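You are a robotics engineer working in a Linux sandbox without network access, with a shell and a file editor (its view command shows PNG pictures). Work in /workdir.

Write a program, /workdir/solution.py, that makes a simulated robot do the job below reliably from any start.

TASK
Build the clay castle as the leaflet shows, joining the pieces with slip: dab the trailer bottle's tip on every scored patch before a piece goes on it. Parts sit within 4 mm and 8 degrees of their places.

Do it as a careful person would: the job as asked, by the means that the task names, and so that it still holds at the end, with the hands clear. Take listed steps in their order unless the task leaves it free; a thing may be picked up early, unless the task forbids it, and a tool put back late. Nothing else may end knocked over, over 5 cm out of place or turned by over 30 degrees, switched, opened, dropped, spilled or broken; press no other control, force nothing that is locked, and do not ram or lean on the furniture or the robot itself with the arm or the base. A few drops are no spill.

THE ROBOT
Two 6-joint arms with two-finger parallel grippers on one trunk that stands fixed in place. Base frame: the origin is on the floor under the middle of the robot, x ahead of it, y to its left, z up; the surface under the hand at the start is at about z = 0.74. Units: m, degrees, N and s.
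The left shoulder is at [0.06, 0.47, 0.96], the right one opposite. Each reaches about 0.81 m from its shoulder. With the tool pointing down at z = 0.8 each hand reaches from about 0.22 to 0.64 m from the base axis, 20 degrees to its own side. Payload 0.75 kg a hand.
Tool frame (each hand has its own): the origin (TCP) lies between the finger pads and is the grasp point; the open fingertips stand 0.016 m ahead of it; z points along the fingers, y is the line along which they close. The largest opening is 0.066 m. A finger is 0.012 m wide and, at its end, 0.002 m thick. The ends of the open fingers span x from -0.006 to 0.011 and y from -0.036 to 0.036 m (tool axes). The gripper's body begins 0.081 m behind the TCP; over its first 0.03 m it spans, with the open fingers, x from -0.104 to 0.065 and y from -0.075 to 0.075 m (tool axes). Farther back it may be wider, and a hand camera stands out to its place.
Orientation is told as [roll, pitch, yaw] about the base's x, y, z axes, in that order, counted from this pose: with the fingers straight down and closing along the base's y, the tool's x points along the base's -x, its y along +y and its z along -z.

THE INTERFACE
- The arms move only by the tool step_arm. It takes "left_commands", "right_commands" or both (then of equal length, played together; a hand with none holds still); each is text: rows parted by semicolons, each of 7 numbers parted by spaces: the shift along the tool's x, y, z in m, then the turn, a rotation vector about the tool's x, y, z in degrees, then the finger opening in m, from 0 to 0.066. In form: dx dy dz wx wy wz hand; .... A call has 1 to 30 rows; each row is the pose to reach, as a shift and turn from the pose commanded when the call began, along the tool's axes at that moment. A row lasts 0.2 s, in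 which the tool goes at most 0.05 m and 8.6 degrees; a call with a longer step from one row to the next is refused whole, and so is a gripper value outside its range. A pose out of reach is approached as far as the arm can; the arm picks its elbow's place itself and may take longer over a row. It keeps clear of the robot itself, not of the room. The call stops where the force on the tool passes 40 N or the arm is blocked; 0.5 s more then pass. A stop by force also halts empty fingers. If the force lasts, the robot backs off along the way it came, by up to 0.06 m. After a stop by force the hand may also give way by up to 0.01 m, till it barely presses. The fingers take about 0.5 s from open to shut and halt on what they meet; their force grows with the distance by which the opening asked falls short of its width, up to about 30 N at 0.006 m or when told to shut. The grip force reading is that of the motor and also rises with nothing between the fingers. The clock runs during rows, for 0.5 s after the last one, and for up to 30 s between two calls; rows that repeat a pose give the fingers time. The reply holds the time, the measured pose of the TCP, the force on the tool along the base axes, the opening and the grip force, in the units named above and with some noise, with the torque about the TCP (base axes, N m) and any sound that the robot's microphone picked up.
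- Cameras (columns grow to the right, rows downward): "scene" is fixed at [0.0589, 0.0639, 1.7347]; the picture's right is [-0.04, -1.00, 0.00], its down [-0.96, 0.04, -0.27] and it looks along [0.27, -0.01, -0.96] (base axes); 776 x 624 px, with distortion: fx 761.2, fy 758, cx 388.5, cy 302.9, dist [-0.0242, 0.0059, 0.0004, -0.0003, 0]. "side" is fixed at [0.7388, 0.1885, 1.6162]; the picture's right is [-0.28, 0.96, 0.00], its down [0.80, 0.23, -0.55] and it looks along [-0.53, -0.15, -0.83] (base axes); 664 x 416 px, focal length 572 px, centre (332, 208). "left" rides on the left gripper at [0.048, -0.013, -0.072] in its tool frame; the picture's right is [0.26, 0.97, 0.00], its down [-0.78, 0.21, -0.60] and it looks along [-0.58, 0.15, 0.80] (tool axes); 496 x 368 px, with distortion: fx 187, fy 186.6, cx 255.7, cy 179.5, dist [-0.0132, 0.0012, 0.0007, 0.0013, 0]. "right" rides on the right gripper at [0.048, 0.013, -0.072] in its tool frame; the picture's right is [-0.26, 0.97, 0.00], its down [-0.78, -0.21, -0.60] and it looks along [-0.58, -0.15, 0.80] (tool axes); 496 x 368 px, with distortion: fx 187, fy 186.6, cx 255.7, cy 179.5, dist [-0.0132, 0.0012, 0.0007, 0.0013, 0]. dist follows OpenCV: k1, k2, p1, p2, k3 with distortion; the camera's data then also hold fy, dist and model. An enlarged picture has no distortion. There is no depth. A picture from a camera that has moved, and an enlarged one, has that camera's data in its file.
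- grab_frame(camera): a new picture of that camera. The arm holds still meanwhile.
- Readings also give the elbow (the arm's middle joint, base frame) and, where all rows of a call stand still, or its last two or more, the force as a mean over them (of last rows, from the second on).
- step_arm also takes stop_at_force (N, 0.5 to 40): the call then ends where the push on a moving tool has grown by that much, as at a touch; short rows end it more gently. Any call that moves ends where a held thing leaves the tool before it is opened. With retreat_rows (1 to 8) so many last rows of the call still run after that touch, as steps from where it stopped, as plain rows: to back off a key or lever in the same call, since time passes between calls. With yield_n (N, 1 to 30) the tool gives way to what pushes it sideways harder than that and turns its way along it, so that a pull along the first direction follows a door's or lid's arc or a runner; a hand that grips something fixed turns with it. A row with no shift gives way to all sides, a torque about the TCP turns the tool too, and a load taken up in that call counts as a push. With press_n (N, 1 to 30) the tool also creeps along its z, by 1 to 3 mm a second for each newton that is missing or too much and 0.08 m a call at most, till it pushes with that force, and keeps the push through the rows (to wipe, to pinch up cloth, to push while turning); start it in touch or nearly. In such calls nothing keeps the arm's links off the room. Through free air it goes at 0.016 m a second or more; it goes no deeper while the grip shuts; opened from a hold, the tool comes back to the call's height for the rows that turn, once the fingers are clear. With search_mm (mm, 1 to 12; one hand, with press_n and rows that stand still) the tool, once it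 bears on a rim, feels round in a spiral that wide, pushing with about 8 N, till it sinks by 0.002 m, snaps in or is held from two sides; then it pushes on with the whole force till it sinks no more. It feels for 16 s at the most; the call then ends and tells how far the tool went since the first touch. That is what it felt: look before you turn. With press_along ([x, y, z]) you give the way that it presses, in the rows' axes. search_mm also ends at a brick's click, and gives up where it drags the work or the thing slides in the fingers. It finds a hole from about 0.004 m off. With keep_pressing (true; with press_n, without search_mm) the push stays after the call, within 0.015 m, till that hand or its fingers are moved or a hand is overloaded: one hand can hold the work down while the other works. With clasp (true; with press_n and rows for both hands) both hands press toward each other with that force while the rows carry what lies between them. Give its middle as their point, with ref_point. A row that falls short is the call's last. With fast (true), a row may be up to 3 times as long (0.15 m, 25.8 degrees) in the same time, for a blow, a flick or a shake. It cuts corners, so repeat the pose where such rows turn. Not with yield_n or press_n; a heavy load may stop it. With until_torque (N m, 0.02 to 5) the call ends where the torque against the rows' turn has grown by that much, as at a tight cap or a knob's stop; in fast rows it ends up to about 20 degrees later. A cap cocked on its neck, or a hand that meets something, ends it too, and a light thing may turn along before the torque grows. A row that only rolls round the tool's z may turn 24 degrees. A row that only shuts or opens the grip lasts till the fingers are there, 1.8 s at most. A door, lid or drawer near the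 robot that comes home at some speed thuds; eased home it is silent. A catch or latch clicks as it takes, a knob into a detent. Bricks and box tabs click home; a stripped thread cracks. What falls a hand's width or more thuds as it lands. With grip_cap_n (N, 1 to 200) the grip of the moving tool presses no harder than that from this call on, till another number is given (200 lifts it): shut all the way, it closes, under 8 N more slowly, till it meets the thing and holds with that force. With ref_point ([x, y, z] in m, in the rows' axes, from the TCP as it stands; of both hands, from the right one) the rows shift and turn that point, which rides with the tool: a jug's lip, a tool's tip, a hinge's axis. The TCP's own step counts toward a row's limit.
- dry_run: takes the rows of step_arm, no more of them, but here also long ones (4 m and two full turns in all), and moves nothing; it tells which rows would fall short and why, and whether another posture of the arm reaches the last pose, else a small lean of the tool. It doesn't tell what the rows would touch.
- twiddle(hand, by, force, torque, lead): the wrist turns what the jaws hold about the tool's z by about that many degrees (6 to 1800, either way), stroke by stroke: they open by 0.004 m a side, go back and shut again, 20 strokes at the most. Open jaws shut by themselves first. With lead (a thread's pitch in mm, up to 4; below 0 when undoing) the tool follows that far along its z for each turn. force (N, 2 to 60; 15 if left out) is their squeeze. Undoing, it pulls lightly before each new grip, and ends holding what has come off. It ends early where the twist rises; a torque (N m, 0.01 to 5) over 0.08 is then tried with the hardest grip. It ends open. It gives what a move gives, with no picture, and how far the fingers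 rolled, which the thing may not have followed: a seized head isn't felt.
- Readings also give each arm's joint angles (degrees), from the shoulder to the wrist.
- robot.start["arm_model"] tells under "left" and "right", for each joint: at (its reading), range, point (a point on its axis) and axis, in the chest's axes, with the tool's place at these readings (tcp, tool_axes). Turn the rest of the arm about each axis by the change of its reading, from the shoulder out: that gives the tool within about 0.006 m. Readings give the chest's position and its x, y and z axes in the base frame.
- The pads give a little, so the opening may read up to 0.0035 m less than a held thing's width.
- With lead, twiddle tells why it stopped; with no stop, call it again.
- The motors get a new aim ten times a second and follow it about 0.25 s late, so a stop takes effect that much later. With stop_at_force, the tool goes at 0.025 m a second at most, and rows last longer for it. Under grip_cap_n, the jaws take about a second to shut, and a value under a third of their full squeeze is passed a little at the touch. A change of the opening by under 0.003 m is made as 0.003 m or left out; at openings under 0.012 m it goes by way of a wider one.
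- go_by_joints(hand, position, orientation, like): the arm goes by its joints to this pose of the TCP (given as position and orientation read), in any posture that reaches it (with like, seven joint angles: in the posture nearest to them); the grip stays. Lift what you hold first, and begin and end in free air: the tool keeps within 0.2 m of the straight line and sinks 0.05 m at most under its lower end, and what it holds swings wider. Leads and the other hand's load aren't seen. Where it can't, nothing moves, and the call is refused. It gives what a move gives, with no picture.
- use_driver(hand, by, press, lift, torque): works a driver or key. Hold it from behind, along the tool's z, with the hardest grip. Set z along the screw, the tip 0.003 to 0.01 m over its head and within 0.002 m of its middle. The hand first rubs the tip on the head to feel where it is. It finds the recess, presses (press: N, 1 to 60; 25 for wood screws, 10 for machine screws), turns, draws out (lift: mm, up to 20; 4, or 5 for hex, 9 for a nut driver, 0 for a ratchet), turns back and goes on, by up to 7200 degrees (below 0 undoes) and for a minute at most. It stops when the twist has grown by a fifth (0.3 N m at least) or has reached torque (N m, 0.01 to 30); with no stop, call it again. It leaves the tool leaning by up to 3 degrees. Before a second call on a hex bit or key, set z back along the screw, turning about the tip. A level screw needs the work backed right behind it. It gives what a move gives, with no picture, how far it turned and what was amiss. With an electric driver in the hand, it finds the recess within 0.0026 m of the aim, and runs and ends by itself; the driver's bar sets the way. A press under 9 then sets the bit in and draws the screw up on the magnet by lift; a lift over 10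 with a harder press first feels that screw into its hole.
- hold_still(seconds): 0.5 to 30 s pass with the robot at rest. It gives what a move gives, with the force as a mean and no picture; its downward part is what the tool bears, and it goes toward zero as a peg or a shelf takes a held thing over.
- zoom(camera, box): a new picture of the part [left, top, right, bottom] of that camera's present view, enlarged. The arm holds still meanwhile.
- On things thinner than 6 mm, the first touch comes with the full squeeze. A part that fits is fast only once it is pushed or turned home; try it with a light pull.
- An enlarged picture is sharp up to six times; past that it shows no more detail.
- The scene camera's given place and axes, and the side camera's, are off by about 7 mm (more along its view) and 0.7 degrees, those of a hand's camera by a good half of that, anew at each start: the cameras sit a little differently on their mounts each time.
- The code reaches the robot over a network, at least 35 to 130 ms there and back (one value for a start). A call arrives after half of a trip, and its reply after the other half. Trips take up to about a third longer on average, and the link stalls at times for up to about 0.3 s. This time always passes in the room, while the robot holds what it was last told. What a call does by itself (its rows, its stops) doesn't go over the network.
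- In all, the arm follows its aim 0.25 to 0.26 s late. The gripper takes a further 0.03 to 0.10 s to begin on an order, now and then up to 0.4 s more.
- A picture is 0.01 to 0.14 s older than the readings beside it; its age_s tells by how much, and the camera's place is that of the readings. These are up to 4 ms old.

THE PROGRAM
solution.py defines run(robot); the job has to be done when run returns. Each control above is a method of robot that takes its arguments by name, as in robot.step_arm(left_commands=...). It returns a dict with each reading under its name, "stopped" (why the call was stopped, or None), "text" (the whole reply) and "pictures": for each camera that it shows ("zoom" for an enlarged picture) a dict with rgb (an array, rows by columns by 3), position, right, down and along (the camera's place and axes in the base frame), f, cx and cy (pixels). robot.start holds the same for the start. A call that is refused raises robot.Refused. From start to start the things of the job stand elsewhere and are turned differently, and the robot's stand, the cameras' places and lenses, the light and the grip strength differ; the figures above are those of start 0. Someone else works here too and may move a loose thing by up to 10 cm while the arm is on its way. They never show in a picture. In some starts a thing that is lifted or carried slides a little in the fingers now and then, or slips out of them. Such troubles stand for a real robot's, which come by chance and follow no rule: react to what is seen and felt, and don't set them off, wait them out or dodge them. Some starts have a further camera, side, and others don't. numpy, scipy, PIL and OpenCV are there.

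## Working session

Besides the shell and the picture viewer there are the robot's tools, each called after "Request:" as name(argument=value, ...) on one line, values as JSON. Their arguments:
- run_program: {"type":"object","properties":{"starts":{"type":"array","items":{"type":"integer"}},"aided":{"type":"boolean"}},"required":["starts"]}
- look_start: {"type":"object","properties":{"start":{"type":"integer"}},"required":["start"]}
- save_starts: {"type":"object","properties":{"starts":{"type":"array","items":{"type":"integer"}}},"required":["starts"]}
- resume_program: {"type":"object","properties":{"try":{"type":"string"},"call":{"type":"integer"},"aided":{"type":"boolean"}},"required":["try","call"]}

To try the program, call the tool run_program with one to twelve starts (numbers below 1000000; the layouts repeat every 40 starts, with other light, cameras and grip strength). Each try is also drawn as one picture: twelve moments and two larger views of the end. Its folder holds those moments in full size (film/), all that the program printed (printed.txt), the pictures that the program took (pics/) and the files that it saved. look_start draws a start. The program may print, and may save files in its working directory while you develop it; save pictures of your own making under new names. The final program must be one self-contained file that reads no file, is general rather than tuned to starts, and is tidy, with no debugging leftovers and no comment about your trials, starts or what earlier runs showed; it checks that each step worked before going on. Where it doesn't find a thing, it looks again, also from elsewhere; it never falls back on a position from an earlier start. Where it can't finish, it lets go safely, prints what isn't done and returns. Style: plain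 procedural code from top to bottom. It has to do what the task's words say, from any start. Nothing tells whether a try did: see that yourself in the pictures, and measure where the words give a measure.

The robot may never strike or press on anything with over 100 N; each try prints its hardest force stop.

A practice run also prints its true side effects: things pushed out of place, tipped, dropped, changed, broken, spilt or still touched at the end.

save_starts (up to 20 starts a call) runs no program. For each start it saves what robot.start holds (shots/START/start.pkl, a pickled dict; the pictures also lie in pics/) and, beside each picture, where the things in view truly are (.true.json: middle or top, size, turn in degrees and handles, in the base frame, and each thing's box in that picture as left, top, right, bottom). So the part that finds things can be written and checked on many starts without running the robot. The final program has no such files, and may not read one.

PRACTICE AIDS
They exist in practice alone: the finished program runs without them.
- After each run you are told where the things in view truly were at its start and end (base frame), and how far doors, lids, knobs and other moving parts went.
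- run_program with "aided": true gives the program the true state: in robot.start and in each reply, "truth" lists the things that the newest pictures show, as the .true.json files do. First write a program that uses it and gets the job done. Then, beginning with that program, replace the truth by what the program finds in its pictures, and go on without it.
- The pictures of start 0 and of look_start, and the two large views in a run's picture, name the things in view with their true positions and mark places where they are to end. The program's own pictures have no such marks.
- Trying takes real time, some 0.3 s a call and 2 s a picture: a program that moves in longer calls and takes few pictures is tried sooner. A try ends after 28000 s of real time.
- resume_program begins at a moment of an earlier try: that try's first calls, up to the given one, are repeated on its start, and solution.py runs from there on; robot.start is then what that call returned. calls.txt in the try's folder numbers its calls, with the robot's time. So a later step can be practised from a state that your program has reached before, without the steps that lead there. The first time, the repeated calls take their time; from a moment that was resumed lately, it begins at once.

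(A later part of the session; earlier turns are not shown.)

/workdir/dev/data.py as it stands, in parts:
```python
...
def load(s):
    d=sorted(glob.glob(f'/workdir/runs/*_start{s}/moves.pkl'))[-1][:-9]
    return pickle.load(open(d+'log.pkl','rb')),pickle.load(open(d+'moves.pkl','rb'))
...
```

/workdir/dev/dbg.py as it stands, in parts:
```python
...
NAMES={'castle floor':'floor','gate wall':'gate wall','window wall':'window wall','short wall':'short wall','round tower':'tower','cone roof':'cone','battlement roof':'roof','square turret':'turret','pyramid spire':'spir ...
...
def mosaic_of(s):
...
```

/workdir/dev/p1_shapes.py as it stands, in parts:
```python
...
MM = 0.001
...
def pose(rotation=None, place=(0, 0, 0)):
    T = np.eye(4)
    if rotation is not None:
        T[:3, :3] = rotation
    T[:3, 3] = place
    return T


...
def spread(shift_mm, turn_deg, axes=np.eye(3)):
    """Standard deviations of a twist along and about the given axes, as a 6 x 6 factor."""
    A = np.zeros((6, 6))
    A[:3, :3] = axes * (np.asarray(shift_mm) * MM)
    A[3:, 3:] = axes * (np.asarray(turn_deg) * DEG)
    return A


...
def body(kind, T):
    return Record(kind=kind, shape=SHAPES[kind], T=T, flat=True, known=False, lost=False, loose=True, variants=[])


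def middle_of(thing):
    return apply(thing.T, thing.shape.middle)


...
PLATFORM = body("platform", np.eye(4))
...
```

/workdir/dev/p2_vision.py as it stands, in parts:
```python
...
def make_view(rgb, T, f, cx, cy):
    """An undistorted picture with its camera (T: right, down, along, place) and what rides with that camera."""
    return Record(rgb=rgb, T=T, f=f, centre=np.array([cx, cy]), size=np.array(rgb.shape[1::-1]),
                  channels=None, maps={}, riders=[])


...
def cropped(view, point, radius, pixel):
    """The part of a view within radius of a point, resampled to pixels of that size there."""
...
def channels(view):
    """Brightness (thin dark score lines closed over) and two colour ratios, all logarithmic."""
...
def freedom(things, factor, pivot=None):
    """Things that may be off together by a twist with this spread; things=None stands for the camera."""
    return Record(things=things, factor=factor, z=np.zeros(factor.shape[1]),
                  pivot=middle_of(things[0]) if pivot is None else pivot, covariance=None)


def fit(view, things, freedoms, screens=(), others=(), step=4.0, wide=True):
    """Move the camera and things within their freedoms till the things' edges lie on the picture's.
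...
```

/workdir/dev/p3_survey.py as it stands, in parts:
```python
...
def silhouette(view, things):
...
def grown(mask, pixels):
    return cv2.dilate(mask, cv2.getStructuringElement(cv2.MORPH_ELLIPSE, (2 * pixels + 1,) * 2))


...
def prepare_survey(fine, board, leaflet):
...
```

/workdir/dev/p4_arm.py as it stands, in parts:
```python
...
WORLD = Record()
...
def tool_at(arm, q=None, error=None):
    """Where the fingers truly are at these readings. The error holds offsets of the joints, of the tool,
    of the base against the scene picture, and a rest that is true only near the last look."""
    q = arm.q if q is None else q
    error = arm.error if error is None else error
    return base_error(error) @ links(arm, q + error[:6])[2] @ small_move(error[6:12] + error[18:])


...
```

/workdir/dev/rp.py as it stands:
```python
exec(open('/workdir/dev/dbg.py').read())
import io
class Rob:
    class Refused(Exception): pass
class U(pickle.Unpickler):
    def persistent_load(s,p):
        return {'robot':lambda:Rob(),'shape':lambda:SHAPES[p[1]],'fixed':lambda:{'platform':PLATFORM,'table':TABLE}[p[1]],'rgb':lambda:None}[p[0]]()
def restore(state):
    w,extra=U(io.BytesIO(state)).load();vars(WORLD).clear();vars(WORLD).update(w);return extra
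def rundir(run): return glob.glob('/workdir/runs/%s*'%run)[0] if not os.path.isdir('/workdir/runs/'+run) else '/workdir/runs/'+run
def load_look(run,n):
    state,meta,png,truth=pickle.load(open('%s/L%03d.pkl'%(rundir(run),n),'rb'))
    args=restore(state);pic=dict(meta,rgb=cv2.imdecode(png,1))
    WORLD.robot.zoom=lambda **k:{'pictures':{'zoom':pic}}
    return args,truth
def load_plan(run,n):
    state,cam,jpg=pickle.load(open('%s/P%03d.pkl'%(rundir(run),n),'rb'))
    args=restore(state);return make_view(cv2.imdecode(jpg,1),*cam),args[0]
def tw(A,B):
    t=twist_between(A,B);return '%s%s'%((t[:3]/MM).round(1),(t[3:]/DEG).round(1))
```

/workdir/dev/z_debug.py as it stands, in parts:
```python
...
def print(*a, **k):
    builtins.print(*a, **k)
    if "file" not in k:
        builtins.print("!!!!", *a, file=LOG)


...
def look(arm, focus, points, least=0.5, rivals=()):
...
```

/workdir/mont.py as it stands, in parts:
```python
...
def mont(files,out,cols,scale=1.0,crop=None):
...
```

View /tmp/a.png

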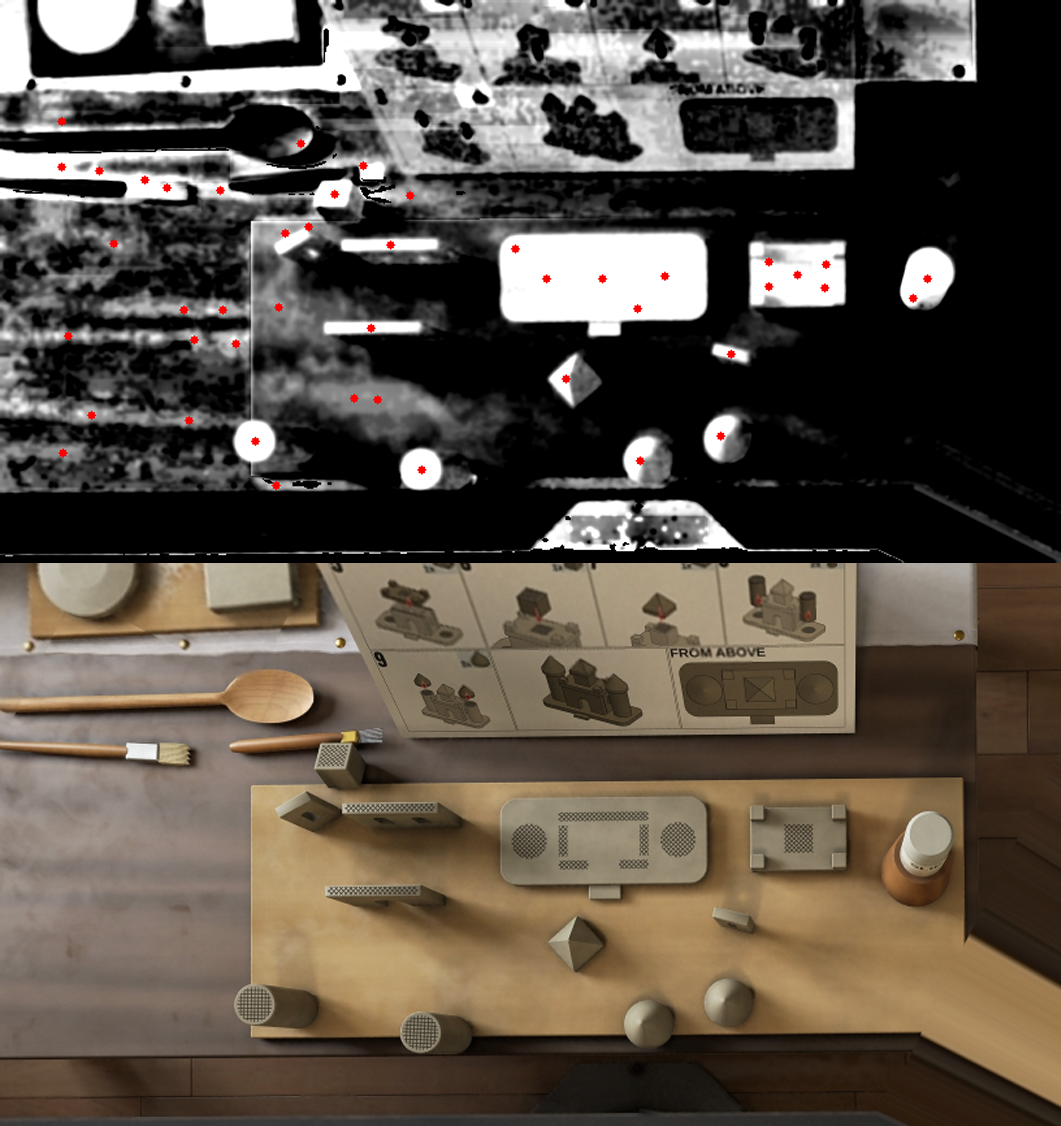

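```bash
cd /workdir && cat > /tmp/c.py <<'EOF'
exec(open('/workdir/dev/rp.py').read())
import re,collections
Z=collections.defaultdict(set)
for run in ['030_start43','030_start50','030_start46']:
    for f in sorted(glob.glob(rundir(run)+'/L*.pkl'))[-25:]+sorted(glob.glob(rundir(run)+'/L*.pkl'))[:7]:
        for t in pickle.load(open(f,'rb'))[3]:
            if t['name'] in NAMES and t['tilt']<1: Z[t['name']].add(tuple(t['foot_top_z']))
for k,v in Z.items(): print(k,sorted(v)[:1],sorted(v)[-3:])
print(t)
EOF
OMP_NUM_THREADS=1 python3 /tmp/c.py; grep -h -A3 "touch_down" runs/030_start{43,50,46}/log.txt | grep -A0 -h "touch_down" | awk '{print $(NF-1)}' | tr '\n' ' ' | cut -c1-1500
```

```text
castle floor [(0.748, 0.758)] [(0.748, 0.758)]
gate wall [(0.748, 0.803)] [(0.748, 0.803), (0.758, 0.813)]
window wall [(0.748, 0.803)] [(0.748, 0.803), (0.758, 0.813), (0.759, 0.814)]
short wall [(0.748, 0.803)] [(0.748, 0.803), (0.758, 0.813), (0.758, 0.814)]
cone roof [(0.748, 0.789)] [(0.748, 0.79), (0.828, 0.87), (0.853, 0.894)]
round tower [(0.748, 0.818)] [(0.758, 0.829), (0.772, 0.842), (0.835, 0.905)]
clay pieces board [(0.739, 0.748)] [(0.739, 0.748)]
slip trailer bottle [(0.76, 0.898)] [(0.844, 0.982), (0.844, 0.983), (0.852, 0.99)]
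trailer stand [(0.748, 0.824)] [(0.748, 0.824)]
battlement roof [(0.748, 0.767)] [(0.748, 0.767)]
square turret [(0.748, 0.776)] [(0.748, 0.776)]
pyramid spire [(0.748, 0.782)] [(0.748, 0.782), (0.874, 0.908)]
{'name': 'large clay slab', 'centre': [0.678, 0.305, 0.756], 'size': [0.08, 0.07, 0.014], 'yaw': -85.0, 'tilt': 0, 'foot_top_z': [0.749, 0.763]}
-0.1 -- 1.1 -- 0.8 -- 0.8 -- -0.7 -- 0.0 -- 0.5 -- -0.0 -- 0.3 -- -0.0 -- 0.1 -- -0.1 -- 0.5 -- 0.2 -- 0.1 -- 0.7 -- 0.1 -- 0.0 -- 0.4 -- -0.0 -- -2.3 -- -0.8 -- 0.1 -- -0.3 -- -0.3 -- -0.1 -- -0.0 -- -0.2 -- 0.3 -- -0.1 -- 0.2 -- 0.1 -- -0.4 -- 0.3 -- 0.3 -- 1.9 -- 0.6 -- 0.0 -- 0.4 -- 0.6 -- 0.3 -- 0.3 -- -0.1 -- -0.3 -- -0.3 -- -0.1 -- -0.1 -- 0.0 -- -0.0 -- 0.3 -- 1.4 -- 1.8 -- -2.6 -- -2.4 -- -2.8 -- -1.0 -- -0.3 -- -0.2 -- -0.0 -- 1.2 -- 0.5 -- -0.1 -- -0.7 -- 0.1 -- 0.7 -- -0.3 -- 0.5 -- -0.1 -- 0.3 -- -0.3 -- -0.1 -- -0.2 -- 0.0 -- 0.2 -- -1.0 -- -0.5 -- 0.1 -- -0.5 -- -0.0 -- -0.0 -- -1.1 -- -0.3 -- 0.1 -- -0.9 -- -0.2 -- 0.0 -- 0.4 -- -0.4 -- 0.1 -- -0.6 -- -0.1 -- 0.3 -- -1.1 -- -0.5 -- 0.0 -- -0.0 -- 0.0 -- -0.2 -- -0.2 -- -0.1 -- -0.2 -- 0.4 -- 0.6 -- 0.6 -- -0.4 -- 0.5 -- -0.1 -- 0.3 -- 0.5 -- 0.6 -- 0.1 -- 0.2 -- -0.2 -- -0.5 -- -0.0 -- -0.1 -- -0.9 -- -0.3 -- -0.1 -- 0.2 -- 1.8 -- 0.7 -- -1.1 -- -1.1 -- -0.5 -- 0.0 -- 0.8 -- 0.2 -- 0.1 -- -0.2 -- -0.0 -- 0.5 -- -0.0 -- -0.0 -- 0.5 -- -0.2 -- -0.1 -- 0.3 -- -0.1 -- -0.6 -- 0.2 -- 0.0 -- -0.1 -- 2.1 -- 1.1 -- -0.9 -- -1.0 -- -0.4 -- -0.3 -- 0.9 -- 0.4 -- 0.3 -- 0.0 -- -0.1 -- 1.1 -- 0.1 -- 0.0 -- 0.1 -- -0.1 -- 1.2 -- 0.9 -- 0.6 -- 1.5 -- 0.4 -- 0.2 -- -0.3 -- 1.2 -- -1.7 -- 3.0 -- 0.9 -- 0.5 -- 0.0 -- -0.0 -- -0.0 -- 1.5 -- 0.5 -- -0.1 -- -0.2 -- -1.2 -- 1.1 -- -0.4 -- -1.5 -- -2.2 -- -2.4 -- 0.4 -- 0.6 -- -0.6 
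```

```bash
cd /workdir && cat > /tmp/d.py <<'EOF'
exec(open('/workdir/dev/rp.py').read())
import re,collections
def stats(view,t,things):
    mask=cv2.erode(silhouette(view,[t]),np.ones((7,7),np.uint8))
    eye=view.T[:3,3];d=np.linalg.norm(middle_of(t)-eye)
    front=view.riders+[o for o in things if o is not t and o.kind!='board' and np.linalg.norm(middle_of(o)-eye)<d]
    mask=(mask>0)&(grown(silhouette(view,front),3)==0)
    if mask.sum()<200: return None
    c=cv2.GaussianBlur(channels(view),(0,0),1.5)[mask]
    return np.percentile(c[:,1],[10,50,90]),np.percentile(c[:,2],[10,50,90])
for run,ns in [('030_start42',[2,3,4,8,9,10,11,12,13,14,15,21,23,24,47]),('030_start54',[2,3,4,9,10,11,12,90,91,92,93,94,95]),('030_start61',[2,3,8,9,10,11,12]),('030_start46',[2,3,8,9,10,11,12,13])]:
    for n in ns:
        try: args,tr=load_look(run,n)
        except FileNotFoundError: continue
        try: v=look(*args)
        except Trouble: print(run,n,'trouble');continue
        t=(args[1] or [WORLD.floor])[0];s=stats(v,t,v.things)
        if s: print(run[-2:],n,args[0].name[0],t.kind,'%.2f'%t.match,s[0].round(2),s[1].round(2))
EOF
OMP_NUM_THREADS=1 python3 /tmp/d.py
```

```text
42 2 l floor 0.84 [-0.32 -0.3  -0.27] [-0.35 -0.32 -0.3 ]
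42 3 l floor 0.75 [-0.32 -0.29 -0.26] [-0.35 -0.32 -0.29]
42 4 l floor 0.75 [-0.32 -0.3  -0.28] [-0.34 -0.32 -0.31]
42 8 l window wall 0.78 [-0.27 -0.17 -0.13] [-0.13 -0.07 -0.05]
42 9 l window wall 0.51 [-0.8  -0.75 -0.7 ] [-0.43 -0.38 -0.33]
42 10 l window wall 0.68 [-0.79 -0.65 -0.54] [-0.61 -0.28 -0.24]
42 11 l window wall 0.56 [-0.87 -0.75 -0.7 ] [-0.67 -0.36 -0.34]
42 12 l window wall 0.87 [-0.26 -0.16 -0.13] [-0.12 -0.06 -0.05]
42 13 l window wall 0.59 [-0.55 -0.22 -0.14] [-0.34 -0.1  -0.06]
42 14 l turret 0.82 [-0.57 -0.25 -0.21] [-0.58 -0.29 -0.27]
42 15 l turret 0.86 [-0.6  -0.39 -0.23] [-0.59 -0.41 -0.27]
42 21 l window wall 0.73 [-0.26 -0.16 -0.13] [-0.12 -0.07 -0.05]
42 23 l window wall 0.66 [-0.83 -0.71 -0.16] [-0.65 -0.33 -0.07]
42 24 l short wall 0.82 [-0.54 -0.28 -0.21] [-0.51 -0.31 -0.27]
42 47 l window wall 0.62 [-0.79 -0.74 -0.68] [-0.4  -0.36 -0.32]
54 2 l floor 0.81 [-0.36 -0.34 -0.33] [-0.33 -0.3  -0.29]
54 3 l floor 0.80 [-0.36 -0.33 -0.32] [-0.33 -0.3  -0.28]
54 4 l floor 0.86 [-0.37 -0.34 -0.32] [-0.34 -0.3  -0.28]
54 10 l turret 0.61 [-0.69 -0.36 -0.33] [-0.52 -0.31 -0.29]
54 11 l spire 0.89 [-0.57 -0.48 -0.2 ] [-0.44 -0.39 -0.2 ]
54 12 l spire 0.92 [-0.37 -0.31 -0.22] [-0.32 -0.28 -0.24]
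54 90 l turret 0.63 [-0.78 -0.7  -0.31] [-0.44 -0.32 -0.2 ]
030_start54 91 trouble
030_start54 92 trouble
030_start54 93 trouble
030_start54 94 trouble
54 95 l turret 0.63 [-0.76 -0.67 -0.28] [-0.42 -0.3  -0.18]
61 2 l floor 0.94 [-0.21 -0.18 -0.17] [-0.3  -0.27 -0.26]
61 3 l floor 0.80 [-0.21 -0.18 -0.17] [-0.3  -0.27 -0.26]
61 8 r turret 0.79 [-0.67 -0.26 -0.2 ] [-0.6  -0.3  -0.24]
61 9 l short wall 0.90 [-0.22 -0.18 -0.15] [-0.31 -0.25 -0.25]
61 10 l short wall 0.89 [-0.43 -0.34 -0.11] [-0.48 -0.42 -0.21]
61 11 l short wall 0.93 [-0.46 -0.18 -0.09] [-0.52 -0.26 -0.22]
61 12 l short wall 0.82 [-0.2  -0.14 -0.1 ] [-0.28 -0.25 -0.22]
46 2 l floor 0.96 [-0.34 -0.32 -0.3 ] [-0.37 -0.35 -0.33]
46 3 l floor 0.79 [-0.33 -0.31 -0.3 ] [-0.37 -0.35 -0.33]
46 8 l turret 0.96 [-0.51 -0.26 -0.22] [-0.51 -0.31 -0.29]
46 9 l turret 0.95 [-0.52 -0.27 -0.23] [-0.51 -0.32 -0.29]
46 10 l short wall 0.78 [-0.41 -0.32 -0.3 ] [-0.39 -0.35 -0.33]
46 11 l floor 0.85 [-0.34 -0.31 -0.28] [-0.38 -0.35 -0.33]
46 12 l short wall 0.86 [-0.54 -0.31 -0.24] [-0.52 -0.35 -0.32]
46 13 r bottle 0.92 [-0.47 -0.2  -0.11] [-0.39 -0.25 -0.15]
```

```bash
cd /workdir && cat > /tmp/plans.py <<'EOF'
exec(open('/workdir/dev/rp.py').read())
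# cache all first plans: /tmp/plans/NAME.pkl = (png, cam, boardT, leafletT, layout)
os.makedirs('/workdir/plans',exist_ok=True)
for d in sorted(glob.glob('/workdir/runs/*/P001.pkl')):
    run=d.split('/')[-2];s=int(run.split('start')[1]);out='/workdir/plans/%d.pkl'%s
    if os.path.exists(out): continue
    state,cam,jpg=pickle.load(open(d,'rb'));restore(state)
    pickle.dump((jpg,cam,WORLD.board.T,WORLD.leaflet.T,s%40),open(out,'wb'))
for s in (4,9,19,35,0,2,6,8,11,12,16,20,22,24,27,28):
    out='/workdir/plans/%d.pkl'%s
    if os.path.exists(out): continue
    plan,board,_=mosaic_of(s)
    for share in (1,.5): fit(plan,[board],[freedom(None,share*spread([2,2,10],[.6,.6,.5]),middle_of(board))],[PLATFORM],step=5)
    lf=body('leaflet',board.T@pose(None,(0.025,0.1535,0)))
    fit(cropped(plan,middle_of(lf),.35,1.5*MM),[lf],[freedom([lf],spread([6,15,0],[0,0,1.5]),lf.T[:3,3].copy())])
    pickle.dump((cv2.imencode('.png',plan.rgb)[1],(plan.T,plan.f,*plan.centre),board.T,lf.T,s),open(out,'wb'))
EOF
cp /tmp/plans.py dev/plans.py; OMP_NUM_THREADS=1 python3 dev/plans.py; ls plans | tr '\n' ' '
cat >> dev/rp.py <<'EOF'
def cached_plan(s):
    jpg,cam,B,L,lay=pickle.load(open('/workdir/plans/%d.pkl'%s,'rb'))
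    return make_view(cv2.imdecode(jpg,1),*cam),body('board',B),body('leaflet',L),lay
EOF
cat > /tmp/c.py <<'EOF'
exec(open('/workdir/dev/rp.py').read())
def clay2(view, board):
    _, hue, blue = cv2.GaussianBlur(channels(view), (0, 0), 1.0).transpose(2, 0, 1)
    on_board = silhouette(view, [board]) > 0
    wood, clay = np.percentile(hue[on_board], [50, 94])
    sample = on_board & (hue > clay)
    dh, db = hue - np.median(hue[sample]), blue - np.median(blue[sample])
    print(round(wood-np.median(hue[sample]),2),round(np.median(db[on_board]),2))
    a=np.clip((0.2-np.abs(dh-db))/.1,0,1)*np.clip((.2-db)/.08,0,1)
    return a,np.clip((hue-wood)/(.8*(clay-wood)),0,1)
ims=[]
for s in (42,4,19,54):
    plan,b,l,_=cached_plan(s);sv=prepare_survey(plan,b,l);a,c=clay2(sv.coarse,b)
    g=lambda m:cv2.cvtColor((m*255).astype(np.uint8),cv2.COLOR_GRAY2BGR)[70:420]
    ims+=[sv.coarse.rgb[70:420,:,::-1].copy(),g(sv.clay),g(a*c)]
mont(ims,'/tmp/a.png',3,.7)
EOF
OMP_NUM_THREADS=1 python3 /tmp/c.py
```

```text
0.pkl 11.pkl 12.pkl 16.pkl 19.pkl 2.pkl 20.pkl 22.pkl 24.pkl 27.pkl 28.pkl 35.pkl 4.pkl 42.pkl 43.pkl 46.pkl 50.pkl 54.pkl 6.pkl 61.pkl 8.pkl 9.pkl -0.4 -0.28
-0.4 -0.28
-0.4 -0.28
-0.4 -0.28
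```

View /tmp/a.png

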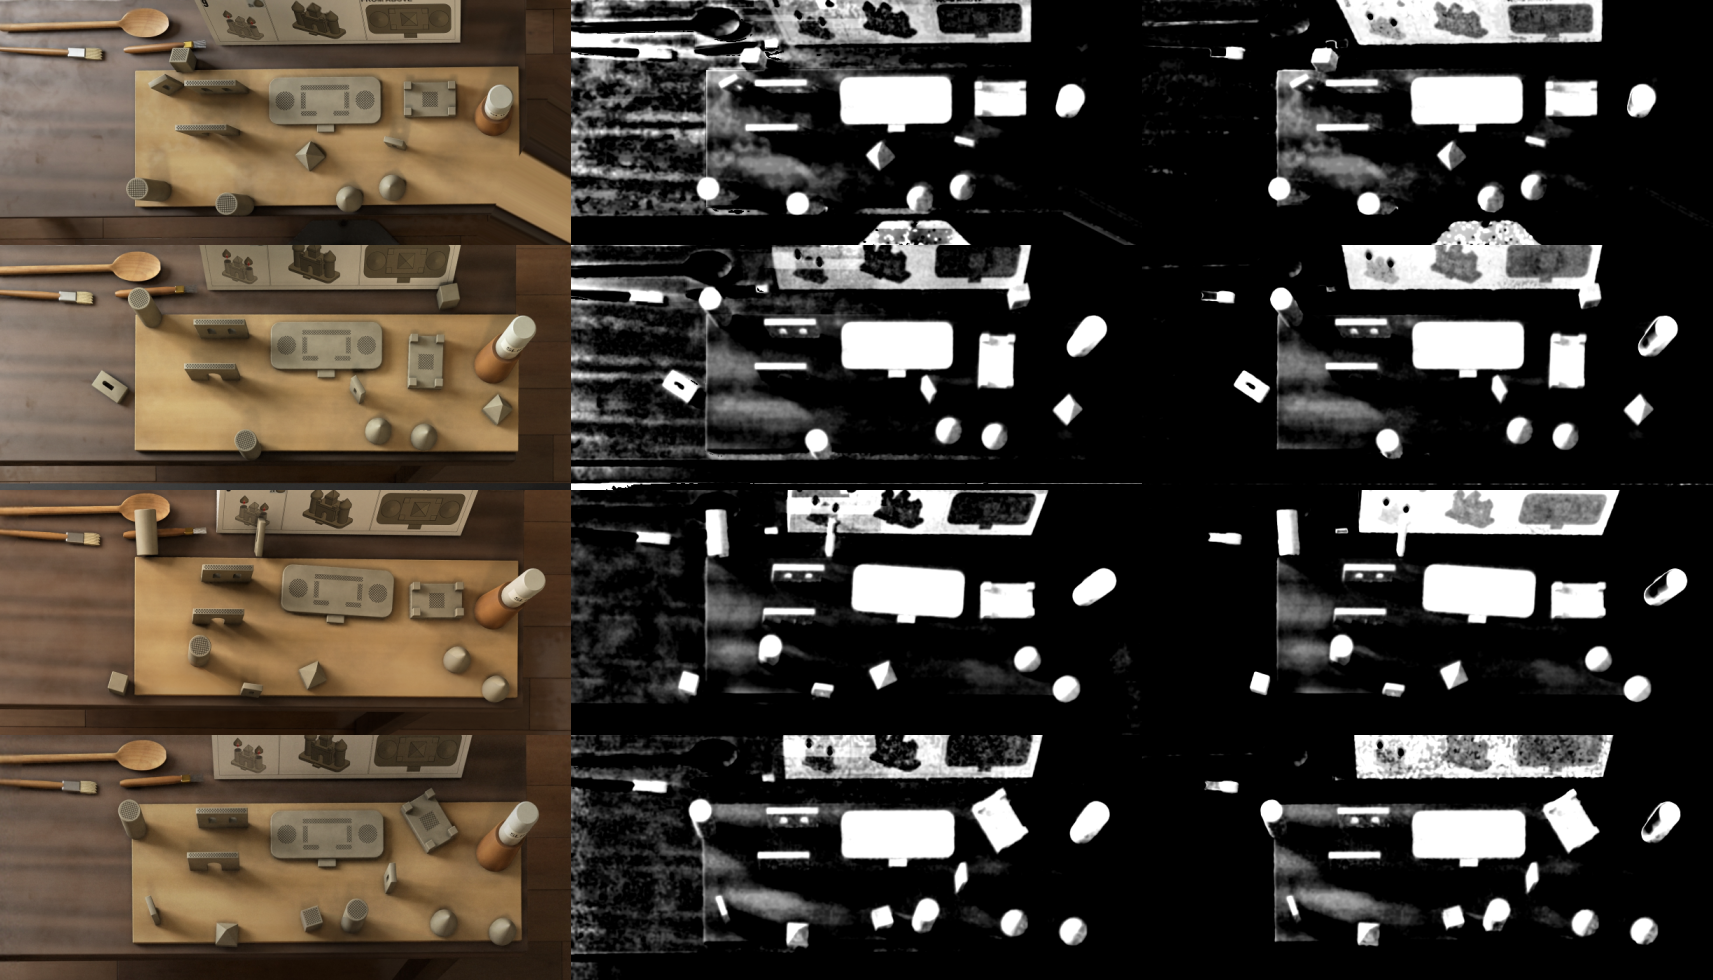

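```bash
cd /workdir && cat > dev/moved.py <<'EOF'
exec(open('/workdir/dev/rp.py').read())
import re
for run in sys.argv[1:]:
    last={};L=open(rundir(run)+'/log.txt').read()
    for f in sorted(glob.glob(rundir(run)+'/L*.pkl')):
        state,_,_,truth=pickle.load(open(f,'rb'));args=restore(state);n=int(f[-7:-4])
        for t in truth:
            if t['name'] in NAMES and NAMES[t['name']] in('spire','turret','roof','floor','stand','gate wall','window wall'):
                k=t['name'];c=np.array(t['centre'])
                if k in last and np.linalg.norm(c-last[k][0])>.004 and not any(a.held is not None and a.held.kind==NAMES[k] for a in WORLD.arms) and abs(c[2]-last[k][0][2])<.003:
                    print(run,k,'L%d..L%d'%(last[k][1],n),last[k][0],c,'yaw',last[k][2],t['yaw'],'tcp',tool_at(args[0])[:3,3])
                last[k]=(c,n,t['yaw'])
EOF
OMP_NUM_THREADS=1 python3 dev/moved.py 030_start46 030_start54 030_start43 030_start50 030_start61 030_start42; grep -E "L8[5-9] |L90|pick|join" runs/030_start46/log.txt | cut -c1-100 | sed -n 14,30p
```

```text
030_start46 pyramid spire L89..L90 [0.291 0.054 0.765] [0.319 0.116 0.765] yaw -115.0 -115.0 tcp [0.304 0.071 0.818]
030_start54 square turret L7..L8 [0.331 0.008 0.762] [0.386 0.079 0.762] yaw -73.0 -77.0 tcp [0.289 0.024 0.837]
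030_start54 battlement roof L56..L58 [ 0.496 -0.192  0.758] [ 0.479 -0.195  0.758] yaw -149.0 -162.0 tcp [ 0.441 -0.3    0.938]
[  422 c224 p73] pick bottle right tilt 20 at [ 415.  -290.7  759.9] cost 0.1
[  473 c246 p79] pick turret left tilt 8 at [499.2 131.  745.7] cost 2.7
[  488 c252 p80] join turret
[  503 c262 p84] pick tower left tilt 0 at [297.9 286.8 748. ] cost 3.2
[  529 c276 p88] pick bottle right tilt 30 at [ 412.  -290.4  759.9] cost 0.8
[  584 c301 p95] L85 r q0.84/0.77 0.2s tool[ 0.1 0.1 -1.6][-0.1 -0. -0. ] floor(77,0.84)[ 0.1 -0.4 0
[  592 c304 p96] L86 r q0.75/0.94 0.1s tool[-0.1 0.5 1.9][0.1 0.1 0. ] floor(71,0.99)[ 0.5 1.1 -0. ]
[  594 c306 p97] L87 r q0.71/0.89 0.1s tool[ 0.  0.2 -0.2][ 0. -0. 0.] floor(76,1.00)[ 0.1 0.3 -0. ]
[  602 c311 p98] L88 r q0.74/0.92 0.1s tool[ 0. -0.  0.1][-0. -0. -0.] floor(74,0.94)[-0.1 0.1 -0. ]
[  606 c313 p99] L89 r q0.83/0.83 0.1s tool[-0.1 -0.8 -0.4][-0.1 0.1 0. ] stand(47,0.85)[-0.3 0.4 0.
[  611 c316 p99] pick spire left tilt 20 at [302.7  68.3 748. ] cost 1.3
[  621 c319 p100] L90 l q0.02 0.3s tool[0.1 0.1 0.1][-0.1 0.1 -0.1] spire(155,0.04)[0. 0. 0.][0. 0. 
[  627 c330 p109] pick tower left tilt 0 at [429.9 304.9 748. ] cost 3.3
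[  653 c343 p113] pick spire left tilt 20 at [329.8 130.7 748. ] cost 1.4
[  667 c349 p114] join spire
[  681 c359 p118] pick tower left tilt 10 at [298.7 -25.3 748. ] cost 0.1
[  695 c366 p120] join tower
```

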